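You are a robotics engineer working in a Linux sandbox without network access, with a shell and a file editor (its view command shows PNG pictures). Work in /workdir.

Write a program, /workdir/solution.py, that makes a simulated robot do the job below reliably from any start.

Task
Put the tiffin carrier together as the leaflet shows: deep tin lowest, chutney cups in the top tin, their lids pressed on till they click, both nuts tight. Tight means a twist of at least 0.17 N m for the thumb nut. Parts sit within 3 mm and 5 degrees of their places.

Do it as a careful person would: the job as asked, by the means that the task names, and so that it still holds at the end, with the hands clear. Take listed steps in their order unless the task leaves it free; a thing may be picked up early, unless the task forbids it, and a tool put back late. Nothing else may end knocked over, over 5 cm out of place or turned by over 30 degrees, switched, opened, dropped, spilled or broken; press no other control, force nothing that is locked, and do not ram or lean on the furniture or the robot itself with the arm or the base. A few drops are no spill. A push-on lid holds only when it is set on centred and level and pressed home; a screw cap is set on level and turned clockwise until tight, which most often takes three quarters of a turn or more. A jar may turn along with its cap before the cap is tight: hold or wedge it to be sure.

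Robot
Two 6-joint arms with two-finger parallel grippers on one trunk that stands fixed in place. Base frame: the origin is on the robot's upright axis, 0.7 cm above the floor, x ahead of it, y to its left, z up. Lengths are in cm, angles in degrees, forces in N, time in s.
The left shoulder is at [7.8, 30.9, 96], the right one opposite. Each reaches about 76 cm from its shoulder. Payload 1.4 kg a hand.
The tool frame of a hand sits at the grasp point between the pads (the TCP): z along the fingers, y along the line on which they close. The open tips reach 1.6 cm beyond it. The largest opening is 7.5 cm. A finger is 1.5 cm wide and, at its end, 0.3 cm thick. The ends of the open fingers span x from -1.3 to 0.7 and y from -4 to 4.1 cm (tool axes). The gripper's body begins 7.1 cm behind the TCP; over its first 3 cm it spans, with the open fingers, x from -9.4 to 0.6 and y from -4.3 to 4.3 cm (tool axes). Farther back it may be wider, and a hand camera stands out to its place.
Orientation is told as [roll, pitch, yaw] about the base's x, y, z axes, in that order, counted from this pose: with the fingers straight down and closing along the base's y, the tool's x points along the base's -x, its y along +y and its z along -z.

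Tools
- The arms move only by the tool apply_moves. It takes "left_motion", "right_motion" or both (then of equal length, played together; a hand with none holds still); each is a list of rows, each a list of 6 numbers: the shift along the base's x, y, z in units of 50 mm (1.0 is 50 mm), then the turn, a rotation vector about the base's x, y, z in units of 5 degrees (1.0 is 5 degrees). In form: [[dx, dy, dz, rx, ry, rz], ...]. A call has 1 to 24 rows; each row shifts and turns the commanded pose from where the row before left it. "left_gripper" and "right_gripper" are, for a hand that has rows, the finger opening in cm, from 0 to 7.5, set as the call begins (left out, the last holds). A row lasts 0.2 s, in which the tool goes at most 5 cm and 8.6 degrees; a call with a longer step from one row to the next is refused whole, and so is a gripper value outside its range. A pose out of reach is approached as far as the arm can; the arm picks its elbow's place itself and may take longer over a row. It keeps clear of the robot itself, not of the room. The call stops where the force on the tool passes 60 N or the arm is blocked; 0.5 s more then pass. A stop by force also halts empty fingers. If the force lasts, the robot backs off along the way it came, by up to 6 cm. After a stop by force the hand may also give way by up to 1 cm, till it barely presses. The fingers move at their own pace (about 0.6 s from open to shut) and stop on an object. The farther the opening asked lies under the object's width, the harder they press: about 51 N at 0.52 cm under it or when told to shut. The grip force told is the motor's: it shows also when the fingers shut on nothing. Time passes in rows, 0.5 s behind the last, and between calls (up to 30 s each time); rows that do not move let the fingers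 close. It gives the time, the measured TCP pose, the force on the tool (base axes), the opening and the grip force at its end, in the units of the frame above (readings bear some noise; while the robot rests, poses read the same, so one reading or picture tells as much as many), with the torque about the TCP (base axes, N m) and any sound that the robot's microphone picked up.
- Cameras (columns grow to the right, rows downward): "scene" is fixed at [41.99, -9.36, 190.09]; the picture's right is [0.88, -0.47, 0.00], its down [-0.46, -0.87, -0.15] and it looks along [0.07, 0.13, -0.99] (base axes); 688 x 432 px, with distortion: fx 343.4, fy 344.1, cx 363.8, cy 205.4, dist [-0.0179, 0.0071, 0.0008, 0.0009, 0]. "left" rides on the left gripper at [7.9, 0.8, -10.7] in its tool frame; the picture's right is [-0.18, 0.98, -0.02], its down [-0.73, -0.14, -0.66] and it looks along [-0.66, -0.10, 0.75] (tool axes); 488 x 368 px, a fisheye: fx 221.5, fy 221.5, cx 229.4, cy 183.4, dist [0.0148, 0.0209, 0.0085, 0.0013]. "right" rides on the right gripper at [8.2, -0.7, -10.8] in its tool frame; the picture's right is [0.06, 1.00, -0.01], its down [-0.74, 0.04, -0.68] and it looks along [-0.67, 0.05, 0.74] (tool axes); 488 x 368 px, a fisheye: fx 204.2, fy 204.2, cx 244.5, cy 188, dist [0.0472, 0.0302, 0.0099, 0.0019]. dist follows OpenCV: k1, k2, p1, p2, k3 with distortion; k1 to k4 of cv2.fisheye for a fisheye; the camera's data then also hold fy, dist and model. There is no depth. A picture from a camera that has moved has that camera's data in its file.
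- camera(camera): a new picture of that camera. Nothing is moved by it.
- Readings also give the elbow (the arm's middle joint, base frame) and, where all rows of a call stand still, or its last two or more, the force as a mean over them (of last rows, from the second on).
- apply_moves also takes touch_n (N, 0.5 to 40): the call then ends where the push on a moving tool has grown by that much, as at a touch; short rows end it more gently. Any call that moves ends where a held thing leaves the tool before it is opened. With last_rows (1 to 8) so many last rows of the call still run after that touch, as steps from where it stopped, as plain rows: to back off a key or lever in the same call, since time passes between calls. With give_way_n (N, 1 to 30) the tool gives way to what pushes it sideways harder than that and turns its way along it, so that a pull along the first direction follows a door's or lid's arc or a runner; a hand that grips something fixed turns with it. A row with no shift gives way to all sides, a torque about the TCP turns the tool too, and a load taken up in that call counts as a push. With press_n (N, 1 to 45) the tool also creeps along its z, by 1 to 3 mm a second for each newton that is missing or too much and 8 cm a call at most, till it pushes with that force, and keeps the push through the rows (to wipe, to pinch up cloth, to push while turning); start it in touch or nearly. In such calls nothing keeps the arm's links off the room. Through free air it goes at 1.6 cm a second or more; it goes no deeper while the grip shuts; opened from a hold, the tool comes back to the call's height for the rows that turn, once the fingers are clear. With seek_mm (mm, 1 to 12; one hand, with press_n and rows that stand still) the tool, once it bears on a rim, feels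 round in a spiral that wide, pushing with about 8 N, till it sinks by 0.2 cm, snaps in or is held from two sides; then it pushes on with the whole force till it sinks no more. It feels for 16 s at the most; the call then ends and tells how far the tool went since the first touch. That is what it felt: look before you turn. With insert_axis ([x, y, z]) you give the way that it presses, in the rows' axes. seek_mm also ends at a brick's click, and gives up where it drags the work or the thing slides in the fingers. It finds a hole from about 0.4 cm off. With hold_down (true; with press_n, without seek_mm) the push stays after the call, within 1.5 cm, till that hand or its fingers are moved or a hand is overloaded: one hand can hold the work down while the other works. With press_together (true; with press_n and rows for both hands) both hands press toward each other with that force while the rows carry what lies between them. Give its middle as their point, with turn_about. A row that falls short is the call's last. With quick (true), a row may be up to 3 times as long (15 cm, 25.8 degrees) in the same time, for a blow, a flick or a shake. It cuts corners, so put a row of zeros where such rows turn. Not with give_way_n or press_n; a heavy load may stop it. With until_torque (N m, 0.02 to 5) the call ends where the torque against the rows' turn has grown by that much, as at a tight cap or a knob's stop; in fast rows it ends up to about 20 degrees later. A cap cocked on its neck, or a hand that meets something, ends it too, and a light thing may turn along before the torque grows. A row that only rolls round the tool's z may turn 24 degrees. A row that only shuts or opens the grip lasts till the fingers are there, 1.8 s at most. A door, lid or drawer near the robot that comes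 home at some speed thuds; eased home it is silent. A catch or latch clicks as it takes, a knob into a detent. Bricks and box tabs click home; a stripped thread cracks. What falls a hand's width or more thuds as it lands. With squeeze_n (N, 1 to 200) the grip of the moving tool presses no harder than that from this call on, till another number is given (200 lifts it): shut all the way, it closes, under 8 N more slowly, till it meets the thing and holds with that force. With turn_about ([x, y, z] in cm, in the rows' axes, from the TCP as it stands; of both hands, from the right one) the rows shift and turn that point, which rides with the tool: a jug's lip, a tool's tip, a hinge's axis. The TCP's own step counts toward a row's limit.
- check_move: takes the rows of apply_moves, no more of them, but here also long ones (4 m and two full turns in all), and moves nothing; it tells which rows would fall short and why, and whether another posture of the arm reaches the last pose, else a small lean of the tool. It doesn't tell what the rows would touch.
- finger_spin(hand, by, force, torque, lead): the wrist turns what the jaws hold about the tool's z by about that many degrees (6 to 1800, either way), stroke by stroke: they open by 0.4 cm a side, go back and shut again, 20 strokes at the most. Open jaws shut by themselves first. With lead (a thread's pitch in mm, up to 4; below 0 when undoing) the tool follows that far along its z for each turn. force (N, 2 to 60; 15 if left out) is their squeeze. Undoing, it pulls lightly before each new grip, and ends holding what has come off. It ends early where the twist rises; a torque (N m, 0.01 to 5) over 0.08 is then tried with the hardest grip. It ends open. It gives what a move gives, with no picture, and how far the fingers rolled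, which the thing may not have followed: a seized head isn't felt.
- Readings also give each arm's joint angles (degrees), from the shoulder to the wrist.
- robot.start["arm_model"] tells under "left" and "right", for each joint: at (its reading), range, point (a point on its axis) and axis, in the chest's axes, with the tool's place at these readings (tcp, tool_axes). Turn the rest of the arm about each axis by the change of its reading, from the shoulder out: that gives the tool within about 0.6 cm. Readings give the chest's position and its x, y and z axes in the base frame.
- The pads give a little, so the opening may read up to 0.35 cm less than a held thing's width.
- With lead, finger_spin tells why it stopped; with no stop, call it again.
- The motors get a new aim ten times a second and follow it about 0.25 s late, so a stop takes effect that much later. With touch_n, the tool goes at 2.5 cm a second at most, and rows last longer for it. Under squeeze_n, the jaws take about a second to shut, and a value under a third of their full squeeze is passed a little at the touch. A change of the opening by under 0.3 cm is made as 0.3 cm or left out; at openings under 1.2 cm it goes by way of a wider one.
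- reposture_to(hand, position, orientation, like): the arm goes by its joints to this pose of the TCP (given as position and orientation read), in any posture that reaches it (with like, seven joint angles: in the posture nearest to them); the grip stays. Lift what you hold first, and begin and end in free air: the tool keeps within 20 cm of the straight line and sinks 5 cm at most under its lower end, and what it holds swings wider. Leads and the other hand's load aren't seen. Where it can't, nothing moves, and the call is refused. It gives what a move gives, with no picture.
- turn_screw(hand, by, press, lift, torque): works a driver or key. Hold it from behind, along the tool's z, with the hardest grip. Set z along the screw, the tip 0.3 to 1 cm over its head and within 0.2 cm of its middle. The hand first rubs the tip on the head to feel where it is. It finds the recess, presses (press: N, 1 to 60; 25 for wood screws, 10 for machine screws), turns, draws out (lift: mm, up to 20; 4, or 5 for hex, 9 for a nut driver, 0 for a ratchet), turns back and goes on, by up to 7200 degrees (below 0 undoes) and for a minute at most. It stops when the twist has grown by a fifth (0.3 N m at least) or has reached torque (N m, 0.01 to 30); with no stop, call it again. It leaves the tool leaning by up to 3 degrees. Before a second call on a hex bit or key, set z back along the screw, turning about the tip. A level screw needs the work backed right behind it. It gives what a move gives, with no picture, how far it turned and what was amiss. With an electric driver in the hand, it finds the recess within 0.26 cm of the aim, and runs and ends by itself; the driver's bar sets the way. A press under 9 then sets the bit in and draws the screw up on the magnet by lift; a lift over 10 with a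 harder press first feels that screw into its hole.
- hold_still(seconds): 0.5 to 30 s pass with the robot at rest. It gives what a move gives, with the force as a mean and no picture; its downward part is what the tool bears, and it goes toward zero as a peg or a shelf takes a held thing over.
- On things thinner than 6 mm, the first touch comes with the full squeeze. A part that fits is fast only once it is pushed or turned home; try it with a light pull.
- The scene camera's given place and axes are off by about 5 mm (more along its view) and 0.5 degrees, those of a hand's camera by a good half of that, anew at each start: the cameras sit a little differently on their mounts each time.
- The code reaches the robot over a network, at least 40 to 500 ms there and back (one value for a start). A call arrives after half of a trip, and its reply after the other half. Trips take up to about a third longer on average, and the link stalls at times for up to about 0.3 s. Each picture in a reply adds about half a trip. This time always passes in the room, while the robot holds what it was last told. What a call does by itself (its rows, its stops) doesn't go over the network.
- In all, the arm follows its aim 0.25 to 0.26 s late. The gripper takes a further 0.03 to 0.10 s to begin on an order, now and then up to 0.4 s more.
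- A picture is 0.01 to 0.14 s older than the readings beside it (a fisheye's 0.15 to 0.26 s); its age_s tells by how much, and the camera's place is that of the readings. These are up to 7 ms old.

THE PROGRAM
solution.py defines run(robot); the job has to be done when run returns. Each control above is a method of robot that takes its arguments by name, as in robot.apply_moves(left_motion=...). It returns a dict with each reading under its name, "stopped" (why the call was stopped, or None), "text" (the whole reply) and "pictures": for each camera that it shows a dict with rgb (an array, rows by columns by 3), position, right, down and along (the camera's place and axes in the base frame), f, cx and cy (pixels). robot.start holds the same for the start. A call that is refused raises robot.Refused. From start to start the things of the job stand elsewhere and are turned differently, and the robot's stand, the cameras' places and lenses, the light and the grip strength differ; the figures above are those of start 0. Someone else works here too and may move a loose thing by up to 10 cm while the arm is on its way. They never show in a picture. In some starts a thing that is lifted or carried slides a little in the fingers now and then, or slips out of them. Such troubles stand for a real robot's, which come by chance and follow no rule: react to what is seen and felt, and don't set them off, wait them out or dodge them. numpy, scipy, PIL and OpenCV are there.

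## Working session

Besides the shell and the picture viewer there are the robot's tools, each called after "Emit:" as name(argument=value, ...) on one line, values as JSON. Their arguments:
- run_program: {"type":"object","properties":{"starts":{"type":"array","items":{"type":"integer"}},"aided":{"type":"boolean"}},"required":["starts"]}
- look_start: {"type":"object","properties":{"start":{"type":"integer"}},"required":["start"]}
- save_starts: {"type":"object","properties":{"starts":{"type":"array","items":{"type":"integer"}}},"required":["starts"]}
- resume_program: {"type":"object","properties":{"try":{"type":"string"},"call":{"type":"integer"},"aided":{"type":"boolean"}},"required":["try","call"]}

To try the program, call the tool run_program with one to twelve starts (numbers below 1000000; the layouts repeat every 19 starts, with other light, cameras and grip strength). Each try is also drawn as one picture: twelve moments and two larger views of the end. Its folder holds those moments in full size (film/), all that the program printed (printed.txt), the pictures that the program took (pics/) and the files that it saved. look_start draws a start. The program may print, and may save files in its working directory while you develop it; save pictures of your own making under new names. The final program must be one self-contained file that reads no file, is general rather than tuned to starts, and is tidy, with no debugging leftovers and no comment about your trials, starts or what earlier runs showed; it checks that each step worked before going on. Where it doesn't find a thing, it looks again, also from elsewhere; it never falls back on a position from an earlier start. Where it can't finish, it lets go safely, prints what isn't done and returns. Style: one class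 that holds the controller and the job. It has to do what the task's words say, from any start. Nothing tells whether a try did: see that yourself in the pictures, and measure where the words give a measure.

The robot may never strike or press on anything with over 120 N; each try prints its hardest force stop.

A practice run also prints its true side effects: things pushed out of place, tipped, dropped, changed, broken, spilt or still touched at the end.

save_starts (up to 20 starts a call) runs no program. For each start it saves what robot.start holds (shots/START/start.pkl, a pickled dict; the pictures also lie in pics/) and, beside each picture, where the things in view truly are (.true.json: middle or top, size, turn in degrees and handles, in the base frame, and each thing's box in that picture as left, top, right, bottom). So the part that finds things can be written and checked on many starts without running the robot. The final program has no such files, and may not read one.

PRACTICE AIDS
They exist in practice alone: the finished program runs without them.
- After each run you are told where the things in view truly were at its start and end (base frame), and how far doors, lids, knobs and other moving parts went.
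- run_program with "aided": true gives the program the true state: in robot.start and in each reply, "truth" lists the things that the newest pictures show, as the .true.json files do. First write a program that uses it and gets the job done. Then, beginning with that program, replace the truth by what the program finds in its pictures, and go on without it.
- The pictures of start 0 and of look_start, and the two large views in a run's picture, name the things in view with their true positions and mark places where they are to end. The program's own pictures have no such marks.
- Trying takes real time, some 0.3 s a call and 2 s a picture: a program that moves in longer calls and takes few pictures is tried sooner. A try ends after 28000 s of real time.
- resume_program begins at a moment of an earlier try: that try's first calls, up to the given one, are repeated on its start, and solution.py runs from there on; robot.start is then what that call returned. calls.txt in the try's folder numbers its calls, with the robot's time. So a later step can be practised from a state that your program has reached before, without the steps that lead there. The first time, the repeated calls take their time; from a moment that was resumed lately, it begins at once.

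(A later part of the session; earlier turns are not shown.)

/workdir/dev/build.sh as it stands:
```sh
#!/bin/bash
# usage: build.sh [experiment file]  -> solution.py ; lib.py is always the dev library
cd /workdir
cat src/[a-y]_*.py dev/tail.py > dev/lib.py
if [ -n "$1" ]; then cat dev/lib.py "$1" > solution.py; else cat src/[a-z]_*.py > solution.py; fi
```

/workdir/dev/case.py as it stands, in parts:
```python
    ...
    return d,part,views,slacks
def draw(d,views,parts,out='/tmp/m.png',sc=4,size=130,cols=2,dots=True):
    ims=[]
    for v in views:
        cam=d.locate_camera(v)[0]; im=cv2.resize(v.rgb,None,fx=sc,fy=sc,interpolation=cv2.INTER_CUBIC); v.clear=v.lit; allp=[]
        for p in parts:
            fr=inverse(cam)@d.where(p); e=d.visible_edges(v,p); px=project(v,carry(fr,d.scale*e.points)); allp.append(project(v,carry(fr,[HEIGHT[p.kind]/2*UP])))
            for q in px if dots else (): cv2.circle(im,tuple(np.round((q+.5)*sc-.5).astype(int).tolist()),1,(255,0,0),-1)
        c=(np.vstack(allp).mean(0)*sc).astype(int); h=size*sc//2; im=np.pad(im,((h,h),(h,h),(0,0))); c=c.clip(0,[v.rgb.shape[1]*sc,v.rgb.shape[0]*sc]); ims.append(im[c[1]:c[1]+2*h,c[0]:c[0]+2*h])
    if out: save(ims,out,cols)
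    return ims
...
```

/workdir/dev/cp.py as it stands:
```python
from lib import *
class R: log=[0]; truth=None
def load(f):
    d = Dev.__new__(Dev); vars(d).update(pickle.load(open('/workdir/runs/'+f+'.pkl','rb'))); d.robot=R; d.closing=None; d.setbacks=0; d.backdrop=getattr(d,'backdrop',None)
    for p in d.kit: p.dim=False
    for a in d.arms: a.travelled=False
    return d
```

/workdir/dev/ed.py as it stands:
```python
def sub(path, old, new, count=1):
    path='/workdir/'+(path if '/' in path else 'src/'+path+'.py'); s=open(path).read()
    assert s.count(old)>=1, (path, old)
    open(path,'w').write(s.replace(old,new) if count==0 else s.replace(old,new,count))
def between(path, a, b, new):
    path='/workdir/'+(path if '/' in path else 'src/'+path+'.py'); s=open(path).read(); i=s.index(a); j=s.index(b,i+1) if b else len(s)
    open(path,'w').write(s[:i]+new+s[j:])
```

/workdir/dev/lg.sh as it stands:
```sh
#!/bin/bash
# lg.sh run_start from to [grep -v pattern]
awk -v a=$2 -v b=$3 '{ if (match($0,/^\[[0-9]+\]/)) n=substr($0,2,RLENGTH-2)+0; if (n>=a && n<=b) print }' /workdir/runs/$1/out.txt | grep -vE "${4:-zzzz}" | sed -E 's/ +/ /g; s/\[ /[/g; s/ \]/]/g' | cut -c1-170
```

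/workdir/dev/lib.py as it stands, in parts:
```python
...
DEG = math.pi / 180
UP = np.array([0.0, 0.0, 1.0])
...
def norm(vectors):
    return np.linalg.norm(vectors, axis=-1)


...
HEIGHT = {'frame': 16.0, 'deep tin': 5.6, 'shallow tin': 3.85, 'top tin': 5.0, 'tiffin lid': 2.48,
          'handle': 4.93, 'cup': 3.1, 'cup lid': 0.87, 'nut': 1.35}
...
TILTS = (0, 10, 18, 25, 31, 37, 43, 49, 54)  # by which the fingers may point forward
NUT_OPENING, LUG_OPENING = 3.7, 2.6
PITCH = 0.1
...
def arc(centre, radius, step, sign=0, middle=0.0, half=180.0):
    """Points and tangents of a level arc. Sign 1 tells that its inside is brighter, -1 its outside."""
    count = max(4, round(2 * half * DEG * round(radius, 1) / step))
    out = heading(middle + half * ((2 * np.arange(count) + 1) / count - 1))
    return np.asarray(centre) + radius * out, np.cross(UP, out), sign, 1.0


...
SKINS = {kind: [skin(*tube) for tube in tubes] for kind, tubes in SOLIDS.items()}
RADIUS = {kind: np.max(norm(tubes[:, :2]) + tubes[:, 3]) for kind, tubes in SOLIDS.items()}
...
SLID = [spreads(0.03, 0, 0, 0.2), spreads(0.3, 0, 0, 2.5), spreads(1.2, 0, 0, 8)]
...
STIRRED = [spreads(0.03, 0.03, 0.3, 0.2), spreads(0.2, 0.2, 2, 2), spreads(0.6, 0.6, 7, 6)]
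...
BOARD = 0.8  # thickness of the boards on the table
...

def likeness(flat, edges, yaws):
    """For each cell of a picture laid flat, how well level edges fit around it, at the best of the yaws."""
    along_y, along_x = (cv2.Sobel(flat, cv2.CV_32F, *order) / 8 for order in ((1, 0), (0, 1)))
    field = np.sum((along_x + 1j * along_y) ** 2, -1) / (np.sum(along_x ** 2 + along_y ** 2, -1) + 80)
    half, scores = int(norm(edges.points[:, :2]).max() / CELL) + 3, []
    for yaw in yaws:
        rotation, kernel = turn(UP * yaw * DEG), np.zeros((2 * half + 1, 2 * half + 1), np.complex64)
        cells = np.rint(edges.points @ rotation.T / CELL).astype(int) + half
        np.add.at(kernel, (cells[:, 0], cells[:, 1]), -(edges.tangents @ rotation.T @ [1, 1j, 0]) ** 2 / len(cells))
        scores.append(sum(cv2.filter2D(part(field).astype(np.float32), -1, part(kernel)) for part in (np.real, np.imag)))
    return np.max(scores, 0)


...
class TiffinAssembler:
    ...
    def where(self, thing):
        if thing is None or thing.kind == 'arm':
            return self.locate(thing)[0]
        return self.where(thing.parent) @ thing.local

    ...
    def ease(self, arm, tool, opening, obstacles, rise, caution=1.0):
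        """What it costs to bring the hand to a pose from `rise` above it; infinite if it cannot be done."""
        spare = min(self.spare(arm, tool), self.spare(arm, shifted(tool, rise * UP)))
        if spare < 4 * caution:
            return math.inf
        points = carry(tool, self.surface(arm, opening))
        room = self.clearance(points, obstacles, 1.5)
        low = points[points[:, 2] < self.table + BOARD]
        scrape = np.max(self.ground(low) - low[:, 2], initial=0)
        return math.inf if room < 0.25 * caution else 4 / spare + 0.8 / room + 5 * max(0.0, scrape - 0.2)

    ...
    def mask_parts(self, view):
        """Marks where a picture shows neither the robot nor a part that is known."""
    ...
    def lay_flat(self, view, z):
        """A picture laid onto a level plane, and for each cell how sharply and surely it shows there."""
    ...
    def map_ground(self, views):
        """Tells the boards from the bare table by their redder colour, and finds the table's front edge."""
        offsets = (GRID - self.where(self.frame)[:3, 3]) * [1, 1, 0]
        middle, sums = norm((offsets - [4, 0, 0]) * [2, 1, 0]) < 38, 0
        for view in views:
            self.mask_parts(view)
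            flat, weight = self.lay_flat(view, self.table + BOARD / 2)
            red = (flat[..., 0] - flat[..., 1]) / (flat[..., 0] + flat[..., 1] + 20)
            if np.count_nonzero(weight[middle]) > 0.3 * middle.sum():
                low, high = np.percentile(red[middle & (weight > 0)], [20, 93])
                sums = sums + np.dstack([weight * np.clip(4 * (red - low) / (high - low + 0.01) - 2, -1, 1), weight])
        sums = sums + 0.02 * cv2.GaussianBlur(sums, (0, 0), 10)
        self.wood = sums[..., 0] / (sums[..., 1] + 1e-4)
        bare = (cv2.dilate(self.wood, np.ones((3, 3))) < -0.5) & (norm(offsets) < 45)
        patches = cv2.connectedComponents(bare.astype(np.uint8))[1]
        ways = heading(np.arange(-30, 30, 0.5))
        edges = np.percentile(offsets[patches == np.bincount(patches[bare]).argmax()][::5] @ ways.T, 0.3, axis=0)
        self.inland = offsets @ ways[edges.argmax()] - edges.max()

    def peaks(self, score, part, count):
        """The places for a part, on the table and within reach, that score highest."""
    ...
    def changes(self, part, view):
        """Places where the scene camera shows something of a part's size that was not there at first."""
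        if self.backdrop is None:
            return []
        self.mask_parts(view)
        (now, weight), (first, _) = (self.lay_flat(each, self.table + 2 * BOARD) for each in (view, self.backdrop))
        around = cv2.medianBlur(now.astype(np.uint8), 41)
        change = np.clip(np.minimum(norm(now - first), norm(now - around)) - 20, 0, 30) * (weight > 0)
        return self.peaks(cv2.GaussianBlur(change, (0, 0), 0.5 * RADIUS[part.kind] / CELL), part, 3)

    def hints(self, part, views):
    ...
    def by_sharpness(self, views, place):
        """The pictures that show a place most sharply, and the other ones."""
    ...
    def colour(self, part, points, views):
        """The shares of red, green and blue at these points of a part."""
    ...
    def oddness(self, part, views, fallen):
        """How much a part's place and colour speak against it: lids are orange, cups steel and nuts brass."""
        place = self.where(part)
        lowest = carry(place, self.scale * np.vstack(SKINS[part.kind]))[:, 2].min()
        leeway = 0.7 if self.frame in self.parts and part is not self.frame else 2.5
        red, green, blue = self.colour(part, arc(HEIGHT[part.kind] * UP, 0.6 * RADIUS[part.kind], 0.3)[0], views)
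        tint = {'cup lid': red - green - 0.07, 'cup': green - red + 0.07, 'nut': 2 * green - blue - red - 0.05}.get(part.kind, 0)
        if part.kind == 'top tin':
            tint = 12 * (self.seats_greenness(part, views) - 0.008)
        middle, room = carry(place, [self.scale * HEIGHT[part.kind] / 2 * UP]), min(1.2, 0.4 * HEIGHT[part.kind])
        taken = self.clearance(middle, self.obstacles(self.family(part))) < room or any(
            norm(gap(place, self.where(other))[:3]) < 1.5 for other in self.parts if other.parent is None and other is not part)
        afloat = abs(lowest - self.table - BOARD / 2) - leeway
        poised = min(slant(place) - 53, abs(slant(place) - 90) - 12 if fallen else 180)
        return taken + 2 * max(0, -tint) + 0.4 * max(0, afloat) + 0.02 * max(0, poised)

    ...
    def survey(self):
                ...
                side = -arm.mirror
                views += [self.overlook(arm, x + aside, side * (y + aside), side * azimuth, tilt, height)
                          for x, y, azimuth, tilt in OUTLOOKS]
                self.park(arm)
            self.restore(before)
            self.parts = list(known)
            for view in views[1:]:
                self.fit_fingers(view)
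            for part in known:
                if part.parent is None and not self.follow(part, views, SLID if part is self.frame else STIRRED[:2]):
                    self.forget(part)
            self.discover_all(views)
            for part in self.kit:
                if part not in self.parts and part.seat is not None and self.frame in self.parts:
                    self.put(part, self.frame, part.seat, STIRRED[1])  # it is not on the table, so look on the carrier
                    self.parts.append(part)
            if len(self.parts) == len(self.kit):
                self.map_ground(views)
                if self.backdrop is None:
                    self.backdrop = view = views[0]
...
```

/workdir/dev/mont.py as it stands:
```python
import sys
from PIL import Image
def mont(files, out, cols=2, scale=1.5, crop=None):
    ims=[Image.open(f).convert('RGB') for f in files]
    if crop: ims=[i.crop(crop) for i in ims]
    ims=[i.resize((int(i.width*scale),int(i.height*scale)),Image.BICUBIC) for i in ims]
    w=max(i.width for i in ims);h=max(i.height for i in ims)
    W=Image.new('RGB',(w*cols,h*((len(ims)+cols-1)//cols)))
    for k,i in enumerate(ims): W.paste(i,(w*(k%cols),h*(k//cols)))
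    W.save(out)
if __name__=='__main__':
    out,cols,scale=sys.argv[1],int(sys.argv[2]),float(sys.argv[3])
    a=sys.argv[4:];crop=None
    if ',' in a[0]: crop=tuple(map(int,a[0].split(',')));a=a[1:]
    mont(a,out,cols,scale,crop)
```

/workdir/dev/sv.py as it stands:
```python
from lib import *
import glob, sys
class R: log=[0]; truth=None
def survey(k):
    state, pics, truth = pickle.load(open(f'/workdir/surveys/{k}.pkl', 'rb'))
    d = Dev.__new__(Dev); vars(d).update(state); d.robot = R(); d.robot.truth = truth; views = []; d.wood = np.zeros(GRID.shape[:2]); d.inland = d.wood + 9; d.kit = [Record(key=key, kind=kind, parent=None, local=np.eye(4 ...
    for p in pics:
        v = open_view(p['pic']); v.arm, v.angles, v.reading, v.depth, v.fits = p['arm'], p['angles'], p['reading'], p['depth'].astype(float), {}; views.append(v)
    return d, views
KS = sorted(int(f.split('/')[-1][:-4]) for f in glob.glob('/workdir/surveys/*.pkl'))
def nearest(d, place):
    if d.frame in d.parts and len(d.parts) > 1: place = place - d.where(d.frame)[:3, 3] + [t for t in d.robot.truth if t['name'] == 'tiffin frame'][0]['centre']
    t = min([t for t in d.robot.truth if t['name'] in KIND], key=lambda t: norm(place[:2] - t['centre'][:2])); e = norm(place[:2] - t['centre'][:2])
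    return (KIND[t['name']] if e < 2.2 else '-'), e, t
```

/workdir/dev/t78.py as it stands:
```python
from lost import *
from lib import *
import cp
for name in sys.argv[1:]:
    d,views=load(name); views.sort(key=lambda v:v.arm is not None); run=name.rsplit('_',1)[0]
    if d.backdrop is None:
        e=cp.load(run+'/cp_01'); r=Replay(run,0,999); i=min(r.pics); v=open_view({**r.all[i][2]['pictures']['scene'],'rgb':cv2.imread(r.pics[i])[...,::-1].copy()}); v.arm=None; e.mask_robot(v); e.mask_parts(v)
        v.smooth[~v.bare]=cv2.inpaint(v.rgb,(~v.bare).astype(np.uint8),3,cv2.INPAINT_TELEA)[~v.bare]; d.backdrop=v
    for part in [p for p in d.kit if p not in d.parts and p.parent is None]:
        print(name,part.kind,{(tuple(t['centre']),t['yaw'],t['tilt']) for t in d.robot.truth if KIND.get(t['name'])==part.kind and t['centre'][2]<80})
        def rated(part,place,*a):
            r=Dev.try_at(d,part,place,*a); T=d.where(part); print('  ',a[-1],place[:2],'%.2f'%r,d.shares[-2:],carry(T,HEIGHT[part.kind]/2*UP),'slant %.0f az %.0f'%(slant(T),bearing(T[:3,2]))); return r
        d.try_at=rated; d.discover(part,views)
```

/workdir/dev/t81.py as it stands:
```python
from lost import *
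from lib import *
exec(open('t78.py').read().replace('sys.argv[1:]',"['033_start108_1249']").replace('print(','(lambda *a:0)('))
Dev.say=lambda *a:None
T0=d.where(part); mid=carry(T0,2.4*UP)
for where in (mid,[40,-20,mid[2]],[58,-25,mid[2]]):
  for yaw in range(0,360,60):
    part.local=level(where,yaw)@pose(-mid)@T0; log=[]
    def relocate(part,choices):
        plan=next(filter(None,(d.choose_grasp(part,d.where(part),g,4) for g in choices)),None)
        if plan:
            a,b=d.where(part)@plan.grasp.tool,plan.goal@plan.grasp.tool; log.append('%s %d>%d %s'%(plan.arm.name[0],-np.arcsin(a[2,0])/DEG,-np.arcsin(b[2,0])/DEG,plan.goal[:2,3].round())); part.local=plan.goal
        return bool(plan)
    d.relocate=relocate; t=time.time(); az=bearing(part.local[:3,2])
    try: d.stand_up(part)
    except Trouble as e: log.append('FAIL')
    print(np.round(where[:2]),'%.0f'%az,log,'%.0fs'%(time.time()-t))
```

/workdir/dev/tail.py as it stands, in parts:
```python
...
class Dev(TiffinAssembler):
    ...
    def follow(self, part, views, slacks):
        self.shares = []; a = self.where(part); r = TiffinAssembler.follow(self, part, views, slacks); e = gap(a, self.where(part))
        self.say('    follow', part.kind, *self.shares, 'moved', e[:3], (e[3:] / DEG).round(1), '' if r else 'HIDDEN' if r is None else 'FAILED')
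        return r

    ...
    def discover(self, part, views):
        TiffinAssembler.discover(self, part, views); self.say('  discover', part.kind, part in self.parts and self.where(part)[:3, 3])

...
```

```bash
cd /workdir/dev; cat > e.py <<'EOF'
from ed import *
between('g_survey','''        around = cv2.medianBlur''','''        return self.peaks(cv2.GaussianBlur(change''','''        around = cv2.medianBlur(now.astype(np.uint8), 41)
        border = norm(cv2.morphologyEx(around, cv2.MORPH_GRADIENT, np.ones((7, 7))))
        change = np.clip(np.minimum(norm(now - first), norm(now - around) - border) - 20, 0, 30) * (weight > 0)
''')
sub('g_survey','''        red, green, blue = self.colour(part, arc(HEIGHT[part.kind] * UP, 0.6 * RADIUS[part.kind], 0.3)[0], views)
        tint = {'cup lid': red - green - 0.07, 'cup': green - red + 0.07, 'nut': 2 * green - blue - red - 0.05}.get(part.kind, 0)
''','''        face = SKINS['handle'][4] if part.kind == 'handle' else arc(HEIGHT[part.kind] * UP, 0.6 * RADIUS[part.kind], 0.3)[0]
        red, green, blue = self.colour(part, face, views)
        tint = {'cup lid': red - green - 0.07, 'cup': green - red + 0.07, 'nut': 2 * green - blue - red - 0.05,
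                'handle': 0.11 - np.ptp([red, green, blue])}.get(part.kind, 0)
''')
sub('g_survey','lids are orange, cups steel and nuts brass."""','lids are orange, cups steel, nuts brass, the handle\'s bar black."""')
sub('g_survey','''            for part in known:
                if part.parent is None and not self.follow(part, views, SLID if part is self.frame else STIRRED[:2]):
''','''            for part in known:
                doubted = self.setbacks in (2, 4) and part is not self.frame
                if part.parent is None and (doubted or not self.follow(part, views, SLID if part is self.frame else STIRRED[:2])):
''')
sub('f_grasp','''        if spare < 4 * caution:''','''        if spare < 4 * caution or tool[2, 0] > math.sin(BACK_TILT * DEG):''')
sub('b_shapes','''NUT_OPENING, LUG''','''BACK_TILT = 45  # by which they may point backward
NUT_OPENING, LUG''')
EOF
python e.py; bash build.sh dev/x18.py; export OMP_NUM_THREADS=1; python t78.py 033_start101_1144 033_start108_1249 | grep -v "False\|try" & timeout 500 python t81.py > /tmp/o.txt; wait; cat /tmp/o.txt; cat > t82.py <<'EOF'
from sv import *
o=[]
for k in KS[::2]:
    d,views=survey(k); Dev.say=lambda *a:None
    for p in (d.frame,): d.discover(p,views)
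    if d.frame not in d.parts: continue
    d.map_ground(views); h=d.kit[5]; d.discover(h,views); d.parts.remove(h)
    for v in views: d.mask_parts(v)
    o.append(np.ptp(d.colour(h,SKINS['handle'][4],d.by_sharpness(views,d.where(h)[:3,3])[0])))
print(np.array(o))
EOF
timeout 400 python t82.py
```

```text
033_start101_1144 cup {((49.6, 26.7, 75.4), 37.0, 0)}
   True [36.75 48.5 ] 0.33 ['0.46/46', '0.30/31'] [35.94 48.45 74.88] slant 104 az -177
   True [50.  27.5] 0.56 ['0.56/151', '0.60/49'] [49.48 26.99 75.12] slant 3 az -109
   True [36.25 51.5 ] 0.33 ['0.45/47', '0.27/32'] [35.86 51.53 74.85] slant 104 az -179
[0]   discover cup [49.51 27.07 73.57]
033_start108_1249 handle {((48.8, -25.1, 75.0), 75.0, 94)}
   True [42.75 33.75] 0.47 ['0.54/393', '0.47/273'] [42.52 33.64 74.49] slant 75 az -12
   True [41.25 28.  ] 0.32 ['0.51/451', '0.38/99'] [41.64 28.49 73.97] slant 107 az 169
   True [ 48.25 -24.75] 0.54 ['0.54/383', '0.59/286'] [ 49.03 -25.38  74.67] slant 100 az 165
[0]   discover handle [ 51.38 -26.    75.09]
[0]     try True [42.75 33.75] 0.47 ['0.54/393', '0.47/273'] slant 75 az -12
[0]     try True [41.25 28.  ] 0.32 ['0.51/451', '0.38/99'] slant 107 az 169
[0]     try True [ 48.25 -24.75] 0.54 ['0.54/383', '0.59/286'] slant 100 az 165
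[0]   discover handle [ 51.38 -26.    75.09]
[ 49. -25.] 165 ['r 49>-40 [ 36. -38.]'] 0s
[ 49. -25.] -135 ['r 49>-40 [ 36. -38.]'] 0s
[ 49. -25.] -75 ['r 0>0 [ 36. -38.]', 'r 48>-40 [ 36. -38.]'] 9s
[ 49. -25.] -15 ['r 0>0 [ 34. -44.]', 'r 49>-40 [ 36. -38.]'] 8s
[ 49. -25.] 45 ['r 0>0 [ 34. -44.]', 'r 48>-40 [ 36. -38.]'] 8s
[ 49. -25.] 105 ['r 49>-40 [ 36. -38.]'] 0s
[ 40 -20] 165 ['r 49>-40 [ 36. -38.]'] 0s
[ 40 -20] -135 ['r 49>-40 [ 36. -38.]'] 0s
[ 40 -20] -75 ['r 48>-40 [ 36. -38.]'] 0s
[ 40 -20] -15 ['r 0>0 [ 34. -44.]', 'r 49>-40 [ 36. -38.]'] 9s
[ 40 -20] 45 ['r 0>0 [ 34. -44.]', 'r 48>-40 [ 36. -38.]'] 8s
[ 40 -20] 105 ['l 49>-40 [ 39. -25.]'] 1s
[ 58 -25] 165 ['r 49>-40 [ 36. -38.]'] 0s
[ 58 -25] -135 ['r 49>-40 [ 36. -38.]'] 0s
[ 58 -25] -75 ['r 0>0 [ 36. -38.]', 'r 48>-40 [ 36. -38.]'] 8s
[ 58 -25] -15 ['r 18>18 [ 34. -44.]', 'r 49>-40 [ 36. -38.]'] 8s
[ 58 -25] 45 ['r 10>10 [ 34. -44.]', 'r 48>-40 [ 36. -38.]'] 8s
[ 58 -25] 105 ['r 49>-40 [ 36. -38.]'] 0s
[0.08 0.04 0.03 0.03 0.02 0.03 0.01 0.05 0.02]
```

```bash
cd /workdir/dev; export OMP_NUM_THREADS=1; cat > t83.py <<'EOF'
from lost import *
from lib import *
rows=[]
for name in ('033_start101_1144','033_start108_1249'):
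    exec(open('t78.py').read().replace('sys.argv[1:]',"[name]").split("    for part in [p")[0])
    view=views[0]; d.mask_parts(view)
    (now, weight), (first, _) = (d.lay_flat(each, d.table + 2 * BOARD) for each in (view, d.backdrop))
    around = cv2.medianBlur(now.astype(np.uint8), 41)
    border = norm(cv2.morphologyEx(around, cv2.MORPH_GRADIENT, np.ones((7, 7))))
    change = np.clip(np.minimum(norm(now - first), norm(now - around) - border) - 20, 0, 30) * (weight > 0)
    rows.append(np.vstack([x[40:220][::-1,::-1] for x in (first,now,np.dstack([change*8]*3))]))
cv2.imwrite('/tmp/m.png',np.hstack(rows)[...,::-1].astype(np.uint8))
EOF
python t83.py
```

```text
(no output)
```

View /tmp/m.png

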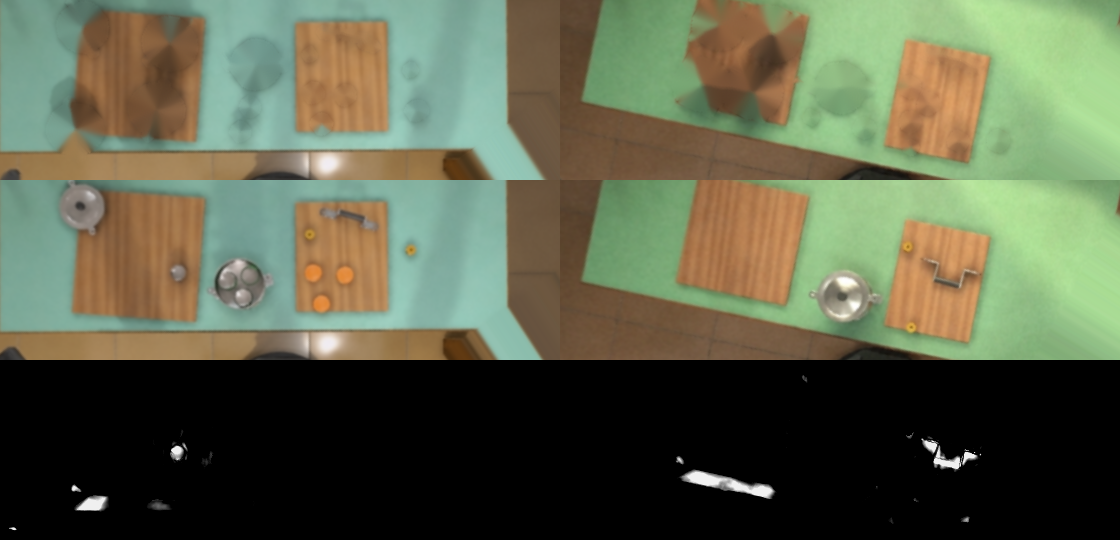

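```bash
cd /workdir/dev; cat > e.py <<'EOF'
from ed import *
sub('g_survey','''        change = np.clip(np.minimum(norm(now - first), norm(now - around) - border) - 20, 0, 30) * (weight > 0)
''','''        change = np.clip(np.minimum(norm(now - first), norm(now - around) - border) - 20, 0, 30) * (weight > 0)
        change *= redness(now) > 0.6 * np.median(redness(now)[(self.wood < 0) & (abs(self.inland - 15) < 15)])
''')
sub('g_survey','''            red = (flat[..., 0] - flat[..., 1]) / (flat[..., 0] + flat[..., 1] + 20)
''','''            red = redness(flat)
''')
sub('d_estimate','''def likeness(''','''def redness(image):
    return (image[..., 0] - image[..., 1]) / (image[..., 0] + image[..., 1] + 20)


def likeness(''')
sub('g_survey',"'handle': 0.11 - np.ptp([red, green, blue])","'handle': 0.2 - 2 * np.ptp([red, green, blue])")
EOF
python e.py; bash build.sh dev/x18.py; cp lib.py libs/lib034.py; export OMP_NUM_THREADS=1; python t78.py 033_start101_1144 033_start108_1249 | grep -v "False\|try"
```

```text
033_start101_1144 cup {((49.6, 26.7, 75.4), 37.0, 0)}
   True [50.  27.5] 0.56 ['0.56/151', '0.60/49'] [49.48 26.99 75.12] slant 3 az -109
   True [40.75 53.  ] -0.05 ['0.30/35', '0.23/49'] [40.36 52.15 74.54] slant 108 az 175
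   True [52.   25.25] 0.57 ['0.57/149', '0.60/49'] [49.81 26.75 74.89] slant 7 az -180
[0]   discover cup [49.99 26.75 73.35]
033_start108_1249 handle {((48.8, -25.1, 75.0), 75.0, 94)}
   True [ 48.25 -24.75] 0.54 ['0.54/383', '0.59/286'] [ 49.03 -25.38  74.67] slant 100 az 165
   True [ 51.  -19.5] -0.01 ['0.26/407', '0.40/294'] [ 51.06 -18.88  74.61] slant 88 az -14
   True [ 48.   -30.75] -0.10 ['0.31/409', '0.40/165'] [ 46.93 -30.75  74.16] slant 112 az 76
[0]   discover handle [ 51.38 -26.    75.09]
```

Emit:
run_program(starts=[100,101,105,108], aided=true)

```text
start 100: the program ran to its end; ended at 543 s after 279 calls; force stops 0; side effects: none; picture: runs/034_start100/film.png
truly, at the start (base frame, cm): tiffin frame middle [50.9, -5.3, 80.8], turned -85.0 degrees; deep tiffin tin middle [45.5, 28.9, 76.6], turned 175.0 degrees; shallow tiffin tin middle [42.5, 15.6, 75.8], turned 143.0 degrees; top tiffin tin middle [60.2, 13.9, 76.3], turned -49.0 degrees; tiffin lid middle [62.5, 29.1, 75.1], turned 5.0 degrees; tiffin handle middle [57.9, -26.9, 76.3], turned -77.0 degrees; chutney cup middle [32.2, -32.8, 74.6], turned -106.0 degrees; chutney cup middle [57.4, -38.1, 75.4], turned 67.0 degrees; chutney cup middle [52.3, -32.0, 75.4], turned -172.0 degrees; cup lid middle [38.7, -2.9, 73.5], turned 145.0 degrees; cup lid middle [44.5, -26.3, 74.3], turned -177.0 degrees; cup lid middle [46.0, -19.3, 74.3], turned -164.0 degrees; thumb nut middle [37.1, -26.9, 74.6], turned 99.0 degrees; thumb nut middle [38.4, -44.2, 73.8], turned -164.0 degrees; cup board middle [49.1, -26.8, 73.5], turned -94.0 degrees; tin board middle [53.1, 22.1, 73.5], turned -94.0 degrees
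truly, at the end (base frame, cm): tiffin frame middle [50.9, -5.3, 80.8], turned -85.0 degrees; deep tiffin tin middle [45.5, 28.9, 76.6], turned 175.0 degrees; shallow tiffin tin middle [42.5, 15.6, 75.8], turned 143.0 degrees; top tiffin tin middle [60.2, 13.9, 76.3], turned -49.0 degrees; tiffin lid middle [62.5, 29.1, 75.1], turned 5.0 degrees; tiffin handle middle [57.9, -26.9, 76.3], turned -77.0 degrees; chutney cup middle [32.2, -32.8, 74.6], turned -106.0 degrees; chutney cup middle [57.4, -38.1, 75.4], turned 67.0 degrees; chutney cup middle [39.8, -23.6, 75.8], turned -133.0 degrees; cup lid middle [38.7, -2.9, 73.5], turned 145.0 degrees; cup lid middle [44.5, -26.3, 74.3], turned -177.0 degrees; cup lid middle [46.0, -19.3, 74.3], turned -164.0 degrees; thumb nut middle [37.1, -26.9, 74.6], turned 99.0 degrees; thumb nut middle [35.9, -32.4, 74.8], turned -78.0 degrees; cup board middle [49.1, -26.8, 73.5], turned -94.0 degrees
truly, parts that move: brown carton back wall turns from 90 (shut) to 0 (open) degrees: 178 at the start, 178 to 178 on the way, 178 at the end
CHECKPOINT 07
[279] RESULT
[279] nut         true [35.9, -32.4, 74.8] -78.0 36 err [ 0.38  0.01 -0.32] yaw 68.1 tilt 37.1
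[279] real 610 s, cpu 177 s

start 101: the program ran to its end; ended at 551 s after 290 calls; force stops 0; side effects: none; picture: runs/034_start101/film.png
truly, at the start (base frame, cm): tiffin frame middle [57.0, 7.8, 80.9], turned -92.0 degrees; deep tiffin tin middle [45.2, 31.8, 76.6], turned -17.0 degrees; shallow tiffin tin middle [40.6, 52.4, 75.8], turned 11.0 degrees; top tiffin tin middle [61.6, 28.8, 76.3], turned -49.0 degrees; tiffin lid middle [66.2, 51.4, 75.1], turned -157.0 degrees; tiffin handle middle [63.4, -15.7, 76.3], turned 74.0 degrees; chutney cup middle [46.3, 9.1, 74.6], turned 10.0 degrees; chutney cup middle [45.4, -32.4, 74.6], turned -170.0 degrees; chutney cup middle [40.0, 11.5, 74.6], turned 175.0 degrees; cup lid middle [49.8, -6.7, 74.4], turned 42.0 degrees; cup lid middle [49.3, -14.6, 74.4], turned 43.0 degrees; cup lid middle [42.1, -8.7, 74.4], turned -129.0 degrees; thumb nut middle [55.7, -31.2, 73.8], turned 72.0 degrees; thumb nut middle [59.3, -5.7, 74.6], turned 113.0 degrees; cup board middle [54.0, -13.9, 73.5], turned -89.0 degrees; tin board middle [54.2, 37.4, 73.5], turned -94.0 degrees
truly, at the end (base frame, cm): tiffin frame middle [57.0, 7.8, 80.9], turned -92.0 degrees; deep tiffin tin middle [45.2, 31.8, 76.6], turned -17.0 degrees; shallow tiffin tin middle [40.6, 52.4, 75.8], turned 11.0 degrees; top tiffin tin middle [61.6, 28.8, 76.3], turned -49.0 degrees; tiffin lid middle [66.2, 51.4, 75.1], turned -157.0 degrees; tiffin handle middle [63.4, -15.7, 76.3], turned 74.0 degrees; chutney cup middle [46.3, 9.1, 74.6], turned 10.0 degrees; chutney cup middle [42.9, -29.2, 75.0], turned 24.0 degrees; chutney cup middle [40.0, 11.5, 74.6], turned 175.0 degrees; cup lid middle [49.8, -6.7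, 74.4], turned 42.0 degrees; cup lid middle [49.3, -14.6, 74.4], turned 43.0 degrees; cup lid middle [42.1, -8.7, 74.4], turned -129.0 degrees; thumb nut middle [37.0, -26.1, 73.8], turned 147.0 degrees; thumb nut middle [59.3, -5.7, 74.6], turned 113.0 degrees; tin board middle [54.2, 37.4, 73.5], turned -94.0 degrees
HECKPOINT 07
[290] RESULT
[290] nut         true [37.0, -26.1, 73.8] 147.0 180 err [ 0.01 -0.13  0.14] yaw 30.3 tilt 33.6
[290] real 562 s, cpu 128 s

start 105: the program ran to its end; ended at 296 s after 218 calls; force stops 0; side effects: none; picture: runs/034_start105/film.png
truly, at the start (base frame, cm): tiffin frame middle [55.7, -0.4, 81.6], turned -103.0 degrees; deep tiffin tin middle [44.7, 32.2, 77.4], turned -3.0 degrees; shallow tiffin tin middle [42.6, 18.3, 76.5], turned 150.0 degrees; top tiffin tin middle [60.2, 18.3, 77.1], turned -45.0 degrees; tiffin lid middle [60.1, 34.5, 75.9], turned 144.0 degrees; tiffin handle middle [62.8, -26.8, 77.1], turned 88.0 degrees; chutney cup middle [44.0, -34.9, 76.2], turned -105.0 degrees; chutney cup middle [41.6, 4.8, 75.4], turned 60.0 degrees; chutney cup middle [37.8, -30.8, 75.4], turned 80.0 degrees; cup lid middle [53.0, -14.8, 75.1], turned -52.0 degrees; cup lid middle [51.0, -26.6, 75.1], turned 67.0 degrees; cup lid middle [41.3, -7.3, 74.3], turned -71.0 degrees; thumb nut middle [56.8, -39.1, 74.6], turned 124.0 degrees; thumb nut middle [64.4, -7.7, 74.6], turned 17.0 degrees; cup board middle [53.5, -24.0, 74.3], turned -87.0 degrees; tin board middle [52.8, 25.7, 74.3], turned -90.0 degrees
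truly, at the end (base frame, cm): tiffin frame middle [55.7, -0.4, 81.6], turned -103.0 degrees; deep tiffin tin middle [44.7, 32.2, 77.4], turned -3.0 degrees; shallow tiffin tin middle [42.6, 18.3, 76.5], turned 150.0 degrees; top tiffin tin middle [60.2, 18.3, 77.1], turned -45.0 degrees; tiffin lid middle [60.1, 34.5, 75.9], turned 144.0 degrees; tiffin handle middle [62.8, -26.8, 77.1], turned 88.0 degrees; chutney cup middle [35.0, -22.0, 75.4], turned 116.0 degrees; chutney cup middle [41.6, 4.8, 75.4], turned 60.0 degrees; chutney cup middle [37.8, -30.8, 75.4], turned 80.0 degrees; cup lid middle [53.0, -14.8, 75.1], turned -52.0 degrees; cup lid middle [51.0, -26.6, 75.1], turned 67.0 degrees; cup lid middle [41.3, -7.3, 74.3], turned -71.0 degrees; thumb nut middle [36.6, -26.4, 74.6], turned 153.0 degrees; thumb nut middle [64.4, -7.7, 74.6], turned 17.0 degrees
7] CHECKPOINT 07
[218] RESULT
[218] nut         true [36.6, -26.4, 74.6] 153.0 0 err [ 0.07  0.12 -0.18] yaw 26.8 tilt 1.3
[218] real 322 s, cpu 61 s

start 108: the program ran to its end; ended at 533 s after 371 calls; force stops 0; side effects: tf nut1 on the floor; picture: runs/034_start108/film.png
truly, at the start (base frame, cm): tiffin frame middle [50.9, 2.0, 81.1], turned -92.0 degrees; deep tiffin tin middle [49.5, 23.1, 76.8], turned -158.0 degrees; shallow tiffin tin middle [51.6, 35.8, 76.0], turned 17.0 degrees; top tiffin tin middle [63.8, 18.1, 76.6], turned -57.0 degrees; tiffin lid middle [66.8, 32.4, 75.3], turned -57.0 degrees; tiffin handle middle [57.5, -26.0, 76.6], turned 75.0 degrees; chutney cup middle [37.4, -27.4, 75.7], turned 13.0 degrees; chutney cup middle [42.2, -15.5, 75.7], turned -97.0 degrees; chutney cup middle [40.7, -4.0, 74.8], turned 127.0 degrees;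 cup lid middle [50.9, -15.3, 74.6], turned 121.0 degrees; cup lid middle [46.7, -19.9, 74.6], turned 155.0 degrees; cup lid middle [37.4, -37.6, 73.8], turned 3.0 degrees; thumb nut middle [43.5, 9.5, 74.0], turned -65.0 degrees; thumb nut middle [35.8, -15.7, 74.9], turned -151.0 degrees; cup board middle [47.4, -22.3, 73.8], turned -102.0 degrees; tin board middle [58.2, 26.8, 73.7], turned -102.0 degrees
truly, at the end (base frame, cm): tiffin frame middle [50.9, 2.0, 81.1], turned -92.0 degrees; deep tiffin tin middle [49.5, 23.1, 76.8], turned -158.0 degrees; shallow tiffin tin middle [51.6, 35.8, 76.0], turned 17.0 degrees; top tiffin tin middle [63.8, 18.1, 76.6], turned -57.0 degrees; tiffin lid middle [66.8, 32.4, 75.3], turned -57.0 degrees; tiffin handle middle [48.9, -38.9, 76.2], turned -91.0 degrees; chutney cup middle [38.0, -28.6, 75.7], turned 8.0 degrees; chutney cup middle [42.4, -15.5, 75.7], turned -97.0 degrees; chutney cup middle [30.3, -35.8, 74.8], turned 117.0 degrees; cup lid middle [51.1, -15.3, 74.6], turned 121.0 degrees; cup lid middle [46.9, -19.9, 74.6], turned 155.0 degrees; cup lid middle [37.4, -37.6, 73.8], turned 3.0 degrees; thumb nut middle [43.5, 9.5, 74.0], turned -65.0 degrees; thumb nut middle [-49.3, -73.7, 0.2], turned -43.0 degrees
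truly, parts that move: brown carton back wall turns from 90 (shut) to 0 (open) degrees: 178 at the start, 178 to 178 on the way, 178 at the end; brown carton right wall turns from 90 (shut) to 0 (open) degrees: 2 at the start, 2 to 2 on the way, 2 at the end; brown carton right top flap turns from 90 (shut) to 0 (open) degrees: -0 at the start, -0 to -0 on the way, -0 at the end
e heard: thud
[371] RESULT
[371] nut         true [43.5, 9.5, 74.0] -65.0 0 err [-21.87 -59.34  24.64] yaw -80.0 tilt 10.7
[371] real 569 s, cpu 93 s
```

```bash
cd /workdir/dev; for r in 100 101 105 108; do echo == $r; grep -E "TOPPLE|NOT TAKEN|topple|try True|discover|Setback|  true \[|FIND|spare" ../runs/034_start$r/out.txt | grep -v '^\[[34][0-9]\]   disc' | tr -s ' ' | cut -c1-120 | uniq | head -24; done
```

```text
== 100
[37] TOPPLE handle [ 48. -43.75 72.87] 37.45983313217259
[37] NOT TAKEN handle
[71] handle true [57.9, -26.9, 76.3] -77.0 0 err [ 0.32 -0.02 -0.4 ] yaw -0.2 tilt 0.2
[73] handle true [57.9, -26.9, 76.3] -77.0 0 err [ 0.32 -0.02 -0.4 ] yaw -0.2 tilt 0.2
[73] TOPPLE cup [ 39. -22.5 73.67] -57.28717201565843
[101] spare 17.809970642531184
[140] try True [ 37.5 -23.75] 0.34 ['0.51/95', '0.29/20'] slant 104 az 176
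[140] try True [ 41. -24.5] 0.44 ['0.55/89', '0.38/20'] slant 87 az -46
[140] try True [ 39.75 -21.75] 0.37 ['0.58/95', '0.22/15'] slant 104 az 176
[140] discover cup [ 39.19 -22.52 75.36]
[141] cup true [39.8, -23.6, 75.8] -133.0 90 err [ 0.37 0.04 -0.32] yaw -3.0 tilt 87.7
Setback: the cup cannot be stood up
[208] try True [43.25 16. ] 0.37 ['0.61/1073', '0.55/351'] slant 2 az -165
[208] try True [59.5 14.25] 0.68 ['0.68/1045', '0.57/1000'] slant 1 az 114
[208] discover top tin [60.46 13.78 73.64]
[208] discover tiffin lid [62.91 28.9 73.66]
[208] try True [43. 16.] 0.38 ['0.69/908', '0.61/323'] slant 2 az -166
[208] try True [46.25 30.5 ] 0.70 ['0.70/888', '0.67/331'] slant 1 az -132
[208] discover deep tin [45.92 28.83 73.73]
[208] try True [43. 16.] 0.72 ['0.72/908', '0.63/328'] slant 1 az -152
[208] discover shallow tin [43.04 15.58 73.66]
[208] try True [ 57.75 -25.25] 0.82 ['0.82/501', '0.71/409'] slant 1 az 166
[208] discover handle [ 58.18 -26.93 73.55]
[208] try True [38.75 -2.75] 0.82 ['0.82/144', '0.78/42'] slant 3 az 5
== 101
[37] TOPPLE handle [ 58. -20. 73.51] 49.3152239387874
[37] NOT TAKEN handle
[71] handle true [63.4, -15.7, 76.3] 74.0 0 err [ 0.1 0.1 -0.47] yaw 0.6 tilt 0.4
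[73] handle true [63.4, -15.7, 76.3] 74.0 0 err [ 0.1 0.1 -0.47] yaw 0.6 tilt 0.4
[73] TOPPLE cup [ 40. -28.25 72.71] -69.96126707989184
[101] spare 30.438075155460815
[140] try True [ 43. -29.75] 0.41 ['0.41/161', '0.41/29'] slant 93 az 110
[140] try True [ 40. -29.5] 0.37 ['0.37/156', '0.39/29'] slant 94 az 109
[140] try True [ 45.75 -31. ] 0.32 ['0.33/128', '0.19/58'] slant 89 az -180
[140] discover cup [ 43.37 -30.68 74.66]
[141] cup true [42.9, -29.2, 75.0] 24.0 90 err [ 0.01 -0.1 -0.46] yaw -3.2 tilt 93.8
[145] FIND AGAIN cup
[155] try True [ 40. -29.5] 0.55 ['0.61/73', '0.14/14'] slant 101 az -179
[155] try True [ 44.25 -27. ] 0.43 ['0.45/99', '0.16/20'] slant 100 az -162
[155] discover cup [ 38.59 -29.59 74.9 ]
[155] cup true [42.9, -29.2, 75.0] 24.0 90 err [-5.81 -0.46 -0.37] yaw 66.9 tilt 101.4
[162] FIND AGAIN cup
[172] try True [ 43. -29.75] 0.45 ['0.49/79', '0.43/44'] slant 89 az 115
[172] try True [ 40. -29.5] 0.42 ['0.45/105', '0.24/49'] slant 40 az 31
[172] discover cup [ 41.83 -28.95 73.34]
[172] cup true [42.9, -29.2, 75.0] 24.0 90 err [-0.7 0.17 -0.04] yaw -23.0 tilt 18.5
[176] FIND AGAIN cup
[186] try True [ 43. -29.75] 0.44 ['0.49/77', '0.48/49'] slant 90 az 112
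[186] try True [ 40.25 -28.5 ] 0.41 ['0.48/58', '0.34/27'] slant 91 az 110
== 105
[37] TOPPLE handle [ 48.75 -43.5 73.76] 43.1719238978599
[37] NOT TAKEN handle
[71] handle true [62.8, -26.8, 77.1] 88.0 0 err [-0.01 0.34 -0.21] yaw 0.3 tilt 0.8
[73] handle true [62.8, -26.8, 77.1] 88.0 0 err [-0.01 0.34 -0.21] yaw 0.3 tilt 0.8
[73] TOPPLE cup [ 44.25 -25. 74.56] -35.60411571735653
[103] spare -12.249121519249883
[143] try True [ 35.5 -21.75] 0.63 ['0.63/197', '0.57/49'] slant 1 az -158
[143] discover cup [ 35.09 -21.86 73.88]
[144] cup true [35.0, -22.0, 75.4] 116.0 0 err [ 0.03 0.16 -0.03] yaw 63.8 tilt 1.4
[146] cup true [35.0, -22.0, 75.4] 116.0 0 err [ 0.03 0.16 -0.03] yaw 63.8 tilt 1.4
[146] TOPPLE nut [ 39. -25. 73.81] 6.603248834225695
[175] spare 8.334272025170591
[215] try True [ 36.75 -26.25] 0.75 ['0.79/77', '0.38/35'] slant 1 az -171
[215] discover nut [ 36.62 -26.31 73.94]
[216] nut true [36.6, -26.4, 74.6] 153.0 0 err [ 0.07 0.12 -0.18] yaw 26.8 tilt 1.3
[218] nut true [36.6, -26.4, 74.6] 153.0 0 err [ 0.07 0.12 -0.18] yaw 26.8 tilt 1.3
== 108
[39] TOPPLE handle [ 52. -29. 73.61] 56.5349309490021
[64] spare -587.7537338626763
[64] topple failed TypeError("'NoneType' object is not subscriptable")
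[118] handle true [48.8, -38.9, 76.2] -90.0 4 err [ 0.41 -0.21 -0.34] yaw -0.2 tilt 3.9
[120] handle true [48.8, -38.9, 76.2] -90.0 4 err [ 0.41 -0.21 -0.34] yaw -0.2 tilt 3.9
[120] TOPPLE cup [ 36.75 -22.25 73.61] -77.22939050199349
[148] spare 34.40059772174612
[188] try True [ 34.75 -25. ] 0.37 ['0.58/98', '0.26/20'] slant 99 az 167
[188] try True [ 37.75 -24. ] 0.47 ['0.59/99', '0.29/22'] slant 88 az -67
[188] discover cup [ 37.12 -22.55 75.61]
[189] cup true [37.3, -23.7, 76.1] 26.0 90 err [ 0.4 -0.18 -0.41] yaw -2.3 tilt 88.4
[239] cup true [30.3, -35.8, 74.8] 117.0 0 err [ 0.37 -0.42 -0.2 ] yaw 47.9 tilt 5.5
[239] TOPPLE nut [ 36. -23.25 73.7 ] 24.174955690413043
[266] spare 16.30125765798978
[305] try True [ 39. -29.] 0.67 ['0.67/196', '0.57/49'] slant 2 az 99
[305] discover cup [ 38.19 -28.88 73.79]
[305] try True [ 34.25 -24.5 ] 0.46 ['0.48/105', '0.35/26'] slant 37 az -125
[305] try True [ 35.25 -30.5 ] 0.28 ['0.40/49', '0.09/48'] slant 104 az -103
[305] try True [ 36.25 -15. ] 0.51 ['0.53/106', '0.23/20'] slant 97 az 169
[305] discover nut [ 35.85 -15.61 74.15]
[306] nut true [34.2, -24.5, 75.1] -83.0 35 err [ 1. 8.89 -1.08] yaw -18.4 tilt 97.8
[310] FIND AGAIN nut
[320] try True [ 34.25 -24.5 ] 0.49 ['0.56/60', '0.34/26'] slant 36 az -122
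[320] try True [ 35.25 -30.5 ] 0.38 ['0.48/43', '0.00/0'] slant 80 az -100
```

```bash
cd /workdir/dev; bash lg.sh 034_start108 320 371 "plan.*None" | cut -c1-140 | tail -16; bash lg.sh 034_start101 186 255 "plan.*None" | cut -c1-130 | head -24; python mont.py /tmp/m.png 3 0.8 280,150,700,470 ../runs/034_start101/ov_0145.jpg $(ls ../runs/034_start108/ov_019[0-9].jpg | head -2) ../runs/034_start101/ov_0148.jpg ../runs/034_start101/ov_0151.jpg ../runs/034_start108/ov_02[01]?.jpg
```

```text
Setback: the nut has slipped in the right hand
[354] follow nut 0.19/48 0.17/37 0.26/46 0.35/50 moved [0. 0. 0.] [0. 0. 0.] FAILED
Setback: the nut has slipped in the right hand
[358] follow nut 0.23/37 0.20/28 0.38/49 0.33/46 moved [0. 0. 0.] [0. 0. 0.] FAILED
Setback: the nut has slipped in the right hand
[361] follow nut 0.23/38 0.21/29 0.37/50 0.38/48 moved [0. 0. 0.] [0. 0. 0.] FAILED
Setback: the nut has slipped in the right hand
[364] follow nut 0.24/46 0.21/38 0.36/50 0.34/48 moved [0. 0. 0.] [0. 0. 0.] FAILED
Setback: the nut has slipped in the right hand
[367] follow nut 0.19/38 0.23/37 0.32/49 0.34/52 moved [0. 0. 0.] [0. 0. 0.] FAILED
Setback: the nut has slipped in the right hand
[369] !! None heard: thud, thud
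[370] !! None heard: thud
[371] RESULT
[371] nut true [43.5, 9.5, 74.0] -65.0 0 err [-21.87 -59.34 24.64] yaw -80.0 tilt 10.7
[371] real 569 s, cpu 93 s
[186] try True [43. -29.75] 0.44 ['0.49/77', '0.48/49'] slant 90 az 112
[186] try True [40.25 -28.5] 0.41 ['0.48/58', '0.34/27'] slant 91 az 110
[186] try True [46. -29.75] 0.40 ['0.42/108', '0.16/29'] slant 88 az 180
[186] try False [37.25 43.] 0.31 ['0.31/95', '0.00/0'] slant 1 az -32
[186] try False [40. -30.5] 0.47 ['0.47/111', '0.30/49'] slant 46 az 29
[186] discover cup [40.5 -30.86 74.14]
[186] cup true [42.9, -29.2, 75.0] 24.0 90 err [-1.36 -1.21 -0.09] yaw -32.5 tilt 46.0
[186] plan cup 9 right cost 6.6 tilt 54 0.4s
[190] follow cup 0.08/79 0.23/72 0.27/78 0.28/79 moved [0. 0. 0.] [0. 0. 0.] FAILED
[190] FIND AGAIN cup
[201] try True [43. -29.75] 0.38 ['0.43/78', '0.47/49'] slant 90 az 113
[201] try True [40. -29.5] 0.45 ['0.47/103', '0.42/49'] slant 22 az -6
[201] try True [46. -29.75] 0.35 ['0.37/101', '0.05/22'] slant 87 az 159
[201] try False [42.75 -29.25] 0.26 ['0.42/81', '0.38/49'] slant 22 az -16
[201] try False [62. -16.5] 0.25 ['0.32/68', '0.02/31'] slant 32 az -98
[201] try False [40. -30.5] 0.34 ['0.35/61', '0.33/46'] slant 54 az 26
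[201] discover cup [41.55 -28.97 73.66]
[201] cup true [42.9, -29.2, 75.0] 24.0 90 err [-0.64 0.08 -0.19] yaw -23.5 tilt 22.5
[201] plan cup 9 right cost 3.2 tilt 54 0.6s
[205] follow cup 0.04/100 0.02/95 0.17/101 0.17/102 moved [0. 0. 0.] [0. 0. 0.] FAILED
[205] FIND AGAIN cup
[215] try True [40. -29.5] 0.41 ['0.43/108', '0.39/49'] slant 22 az -1
[215] try True [44.25 -27.] 0.37 ['0.47/53', '0.30/20'] slant 100 az 89
[215] try False [42.75 -29.25] 0.42 ['0.48/100', '0.38/49'] slant 20 az -5Traceback (most recent call last):
  File "/workdir/dev/mont.py", line 15, in <module>
    mont(a,out,cols,scale,crop)
    ~~~~^^^^^^^^^^^^^^^^^^^^^^^
  File "/workdir/dev/mont.py", line 4, in mont
    ims=[Image.open(f).convert('RGB') for f in files]
         ~~~~~~~~~~^^^
    fp = builtins.open(filename, "rb")
FileNotFoundError: [Errno 2] No such file or directory: '../runs/034_start101/ov_0148.jpg'
```

View /tmp/m.png

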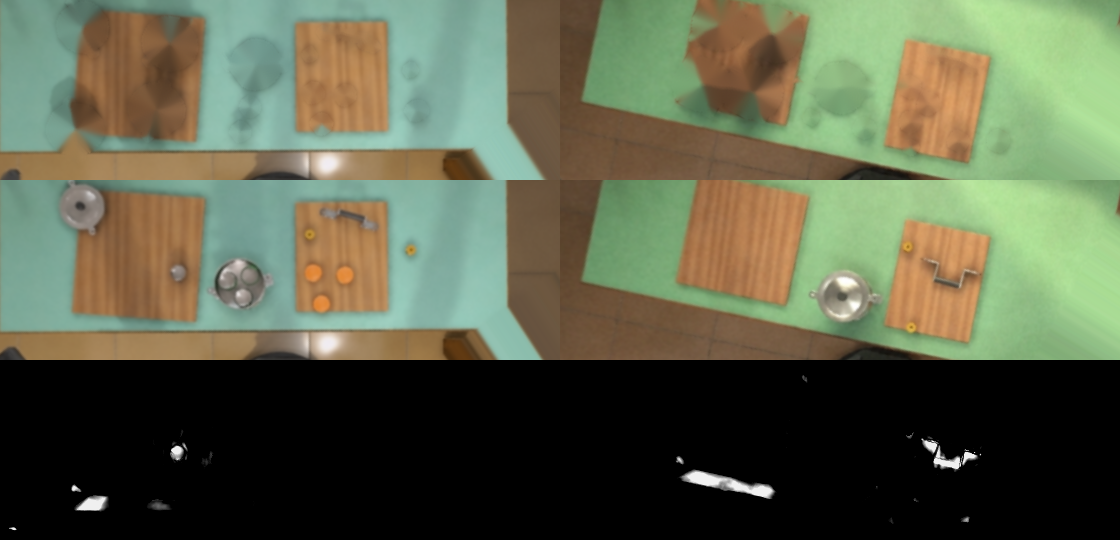

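```bash
cd /workdir/dev; rm /tmp/m.png; bash lg.sh 034_start108 320 352 "plan.*None\|try" | cut -c1-140 | head -14; python mont.py /tmp/m.png 3 0.8 280,150,700,470 ../runs/034_start101/ov_0145.jpg $(ls ../runs/034_start101/ov_01{4[6-9],5[0-3]}.jpg 2>/dev/null) $(ls ../runs/034_start108/ov_0{19,20,21}?.jpg | head -3)
```

```text
[320] try True [34.25 -24.5] 0.49 ['0.56/60', '0.34/26'] slant 36 az -122
[320] try True [35.25 -30.5] 0.38 ['0.48/43', '0.00/0'] slant 80 az -100
[320] try False [34.5 -24.5] 0.60 ['0.60/58', '0.32/26'] slant 38 az -125
[320] try False [47. -34.] 0.31 ['0.42/43', '0.22/27'] slant 53 az -2
[320] try False [42.25 15.75] 0.30 ['0.30/44', '0.06/23'] slant 20 az -70
[320] discover nut [34.97 -24.16 73.66]
[320] nut true [34.2, -24.5, 75.1] -83.0 35 err [0.45 -0.03 -0.68] yaw 79.5 tilt 36.7
[320] plan nut 13 right cost 1.6 tilt 10 0.7s
[325] follow nut 0.55/52 0.51/42 moved [-0.05 0.02 0.08] [0.4 0.7 0.6] 
[332] lower 0.04 of 0.00 in 7 calls miss [0.09 -0.01] lag [-0.08 -0.11 -0.1]
[334] follow nut 0.56/60 0.59/60 moved [-0.04 0. 0.02] [0.5 1.5 1.1] 
[339] lower -0.04 of 0.00 in 5 calls miss [-0.02 -0.09] lag [-0.08 -0.18 -0.17]
[344] lower -0.00 of 0.00 in 5 calls miss [0.05 0.05] lag [-0.06 -0.03 -0.09]
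[345] shut 2.44 25.0
```

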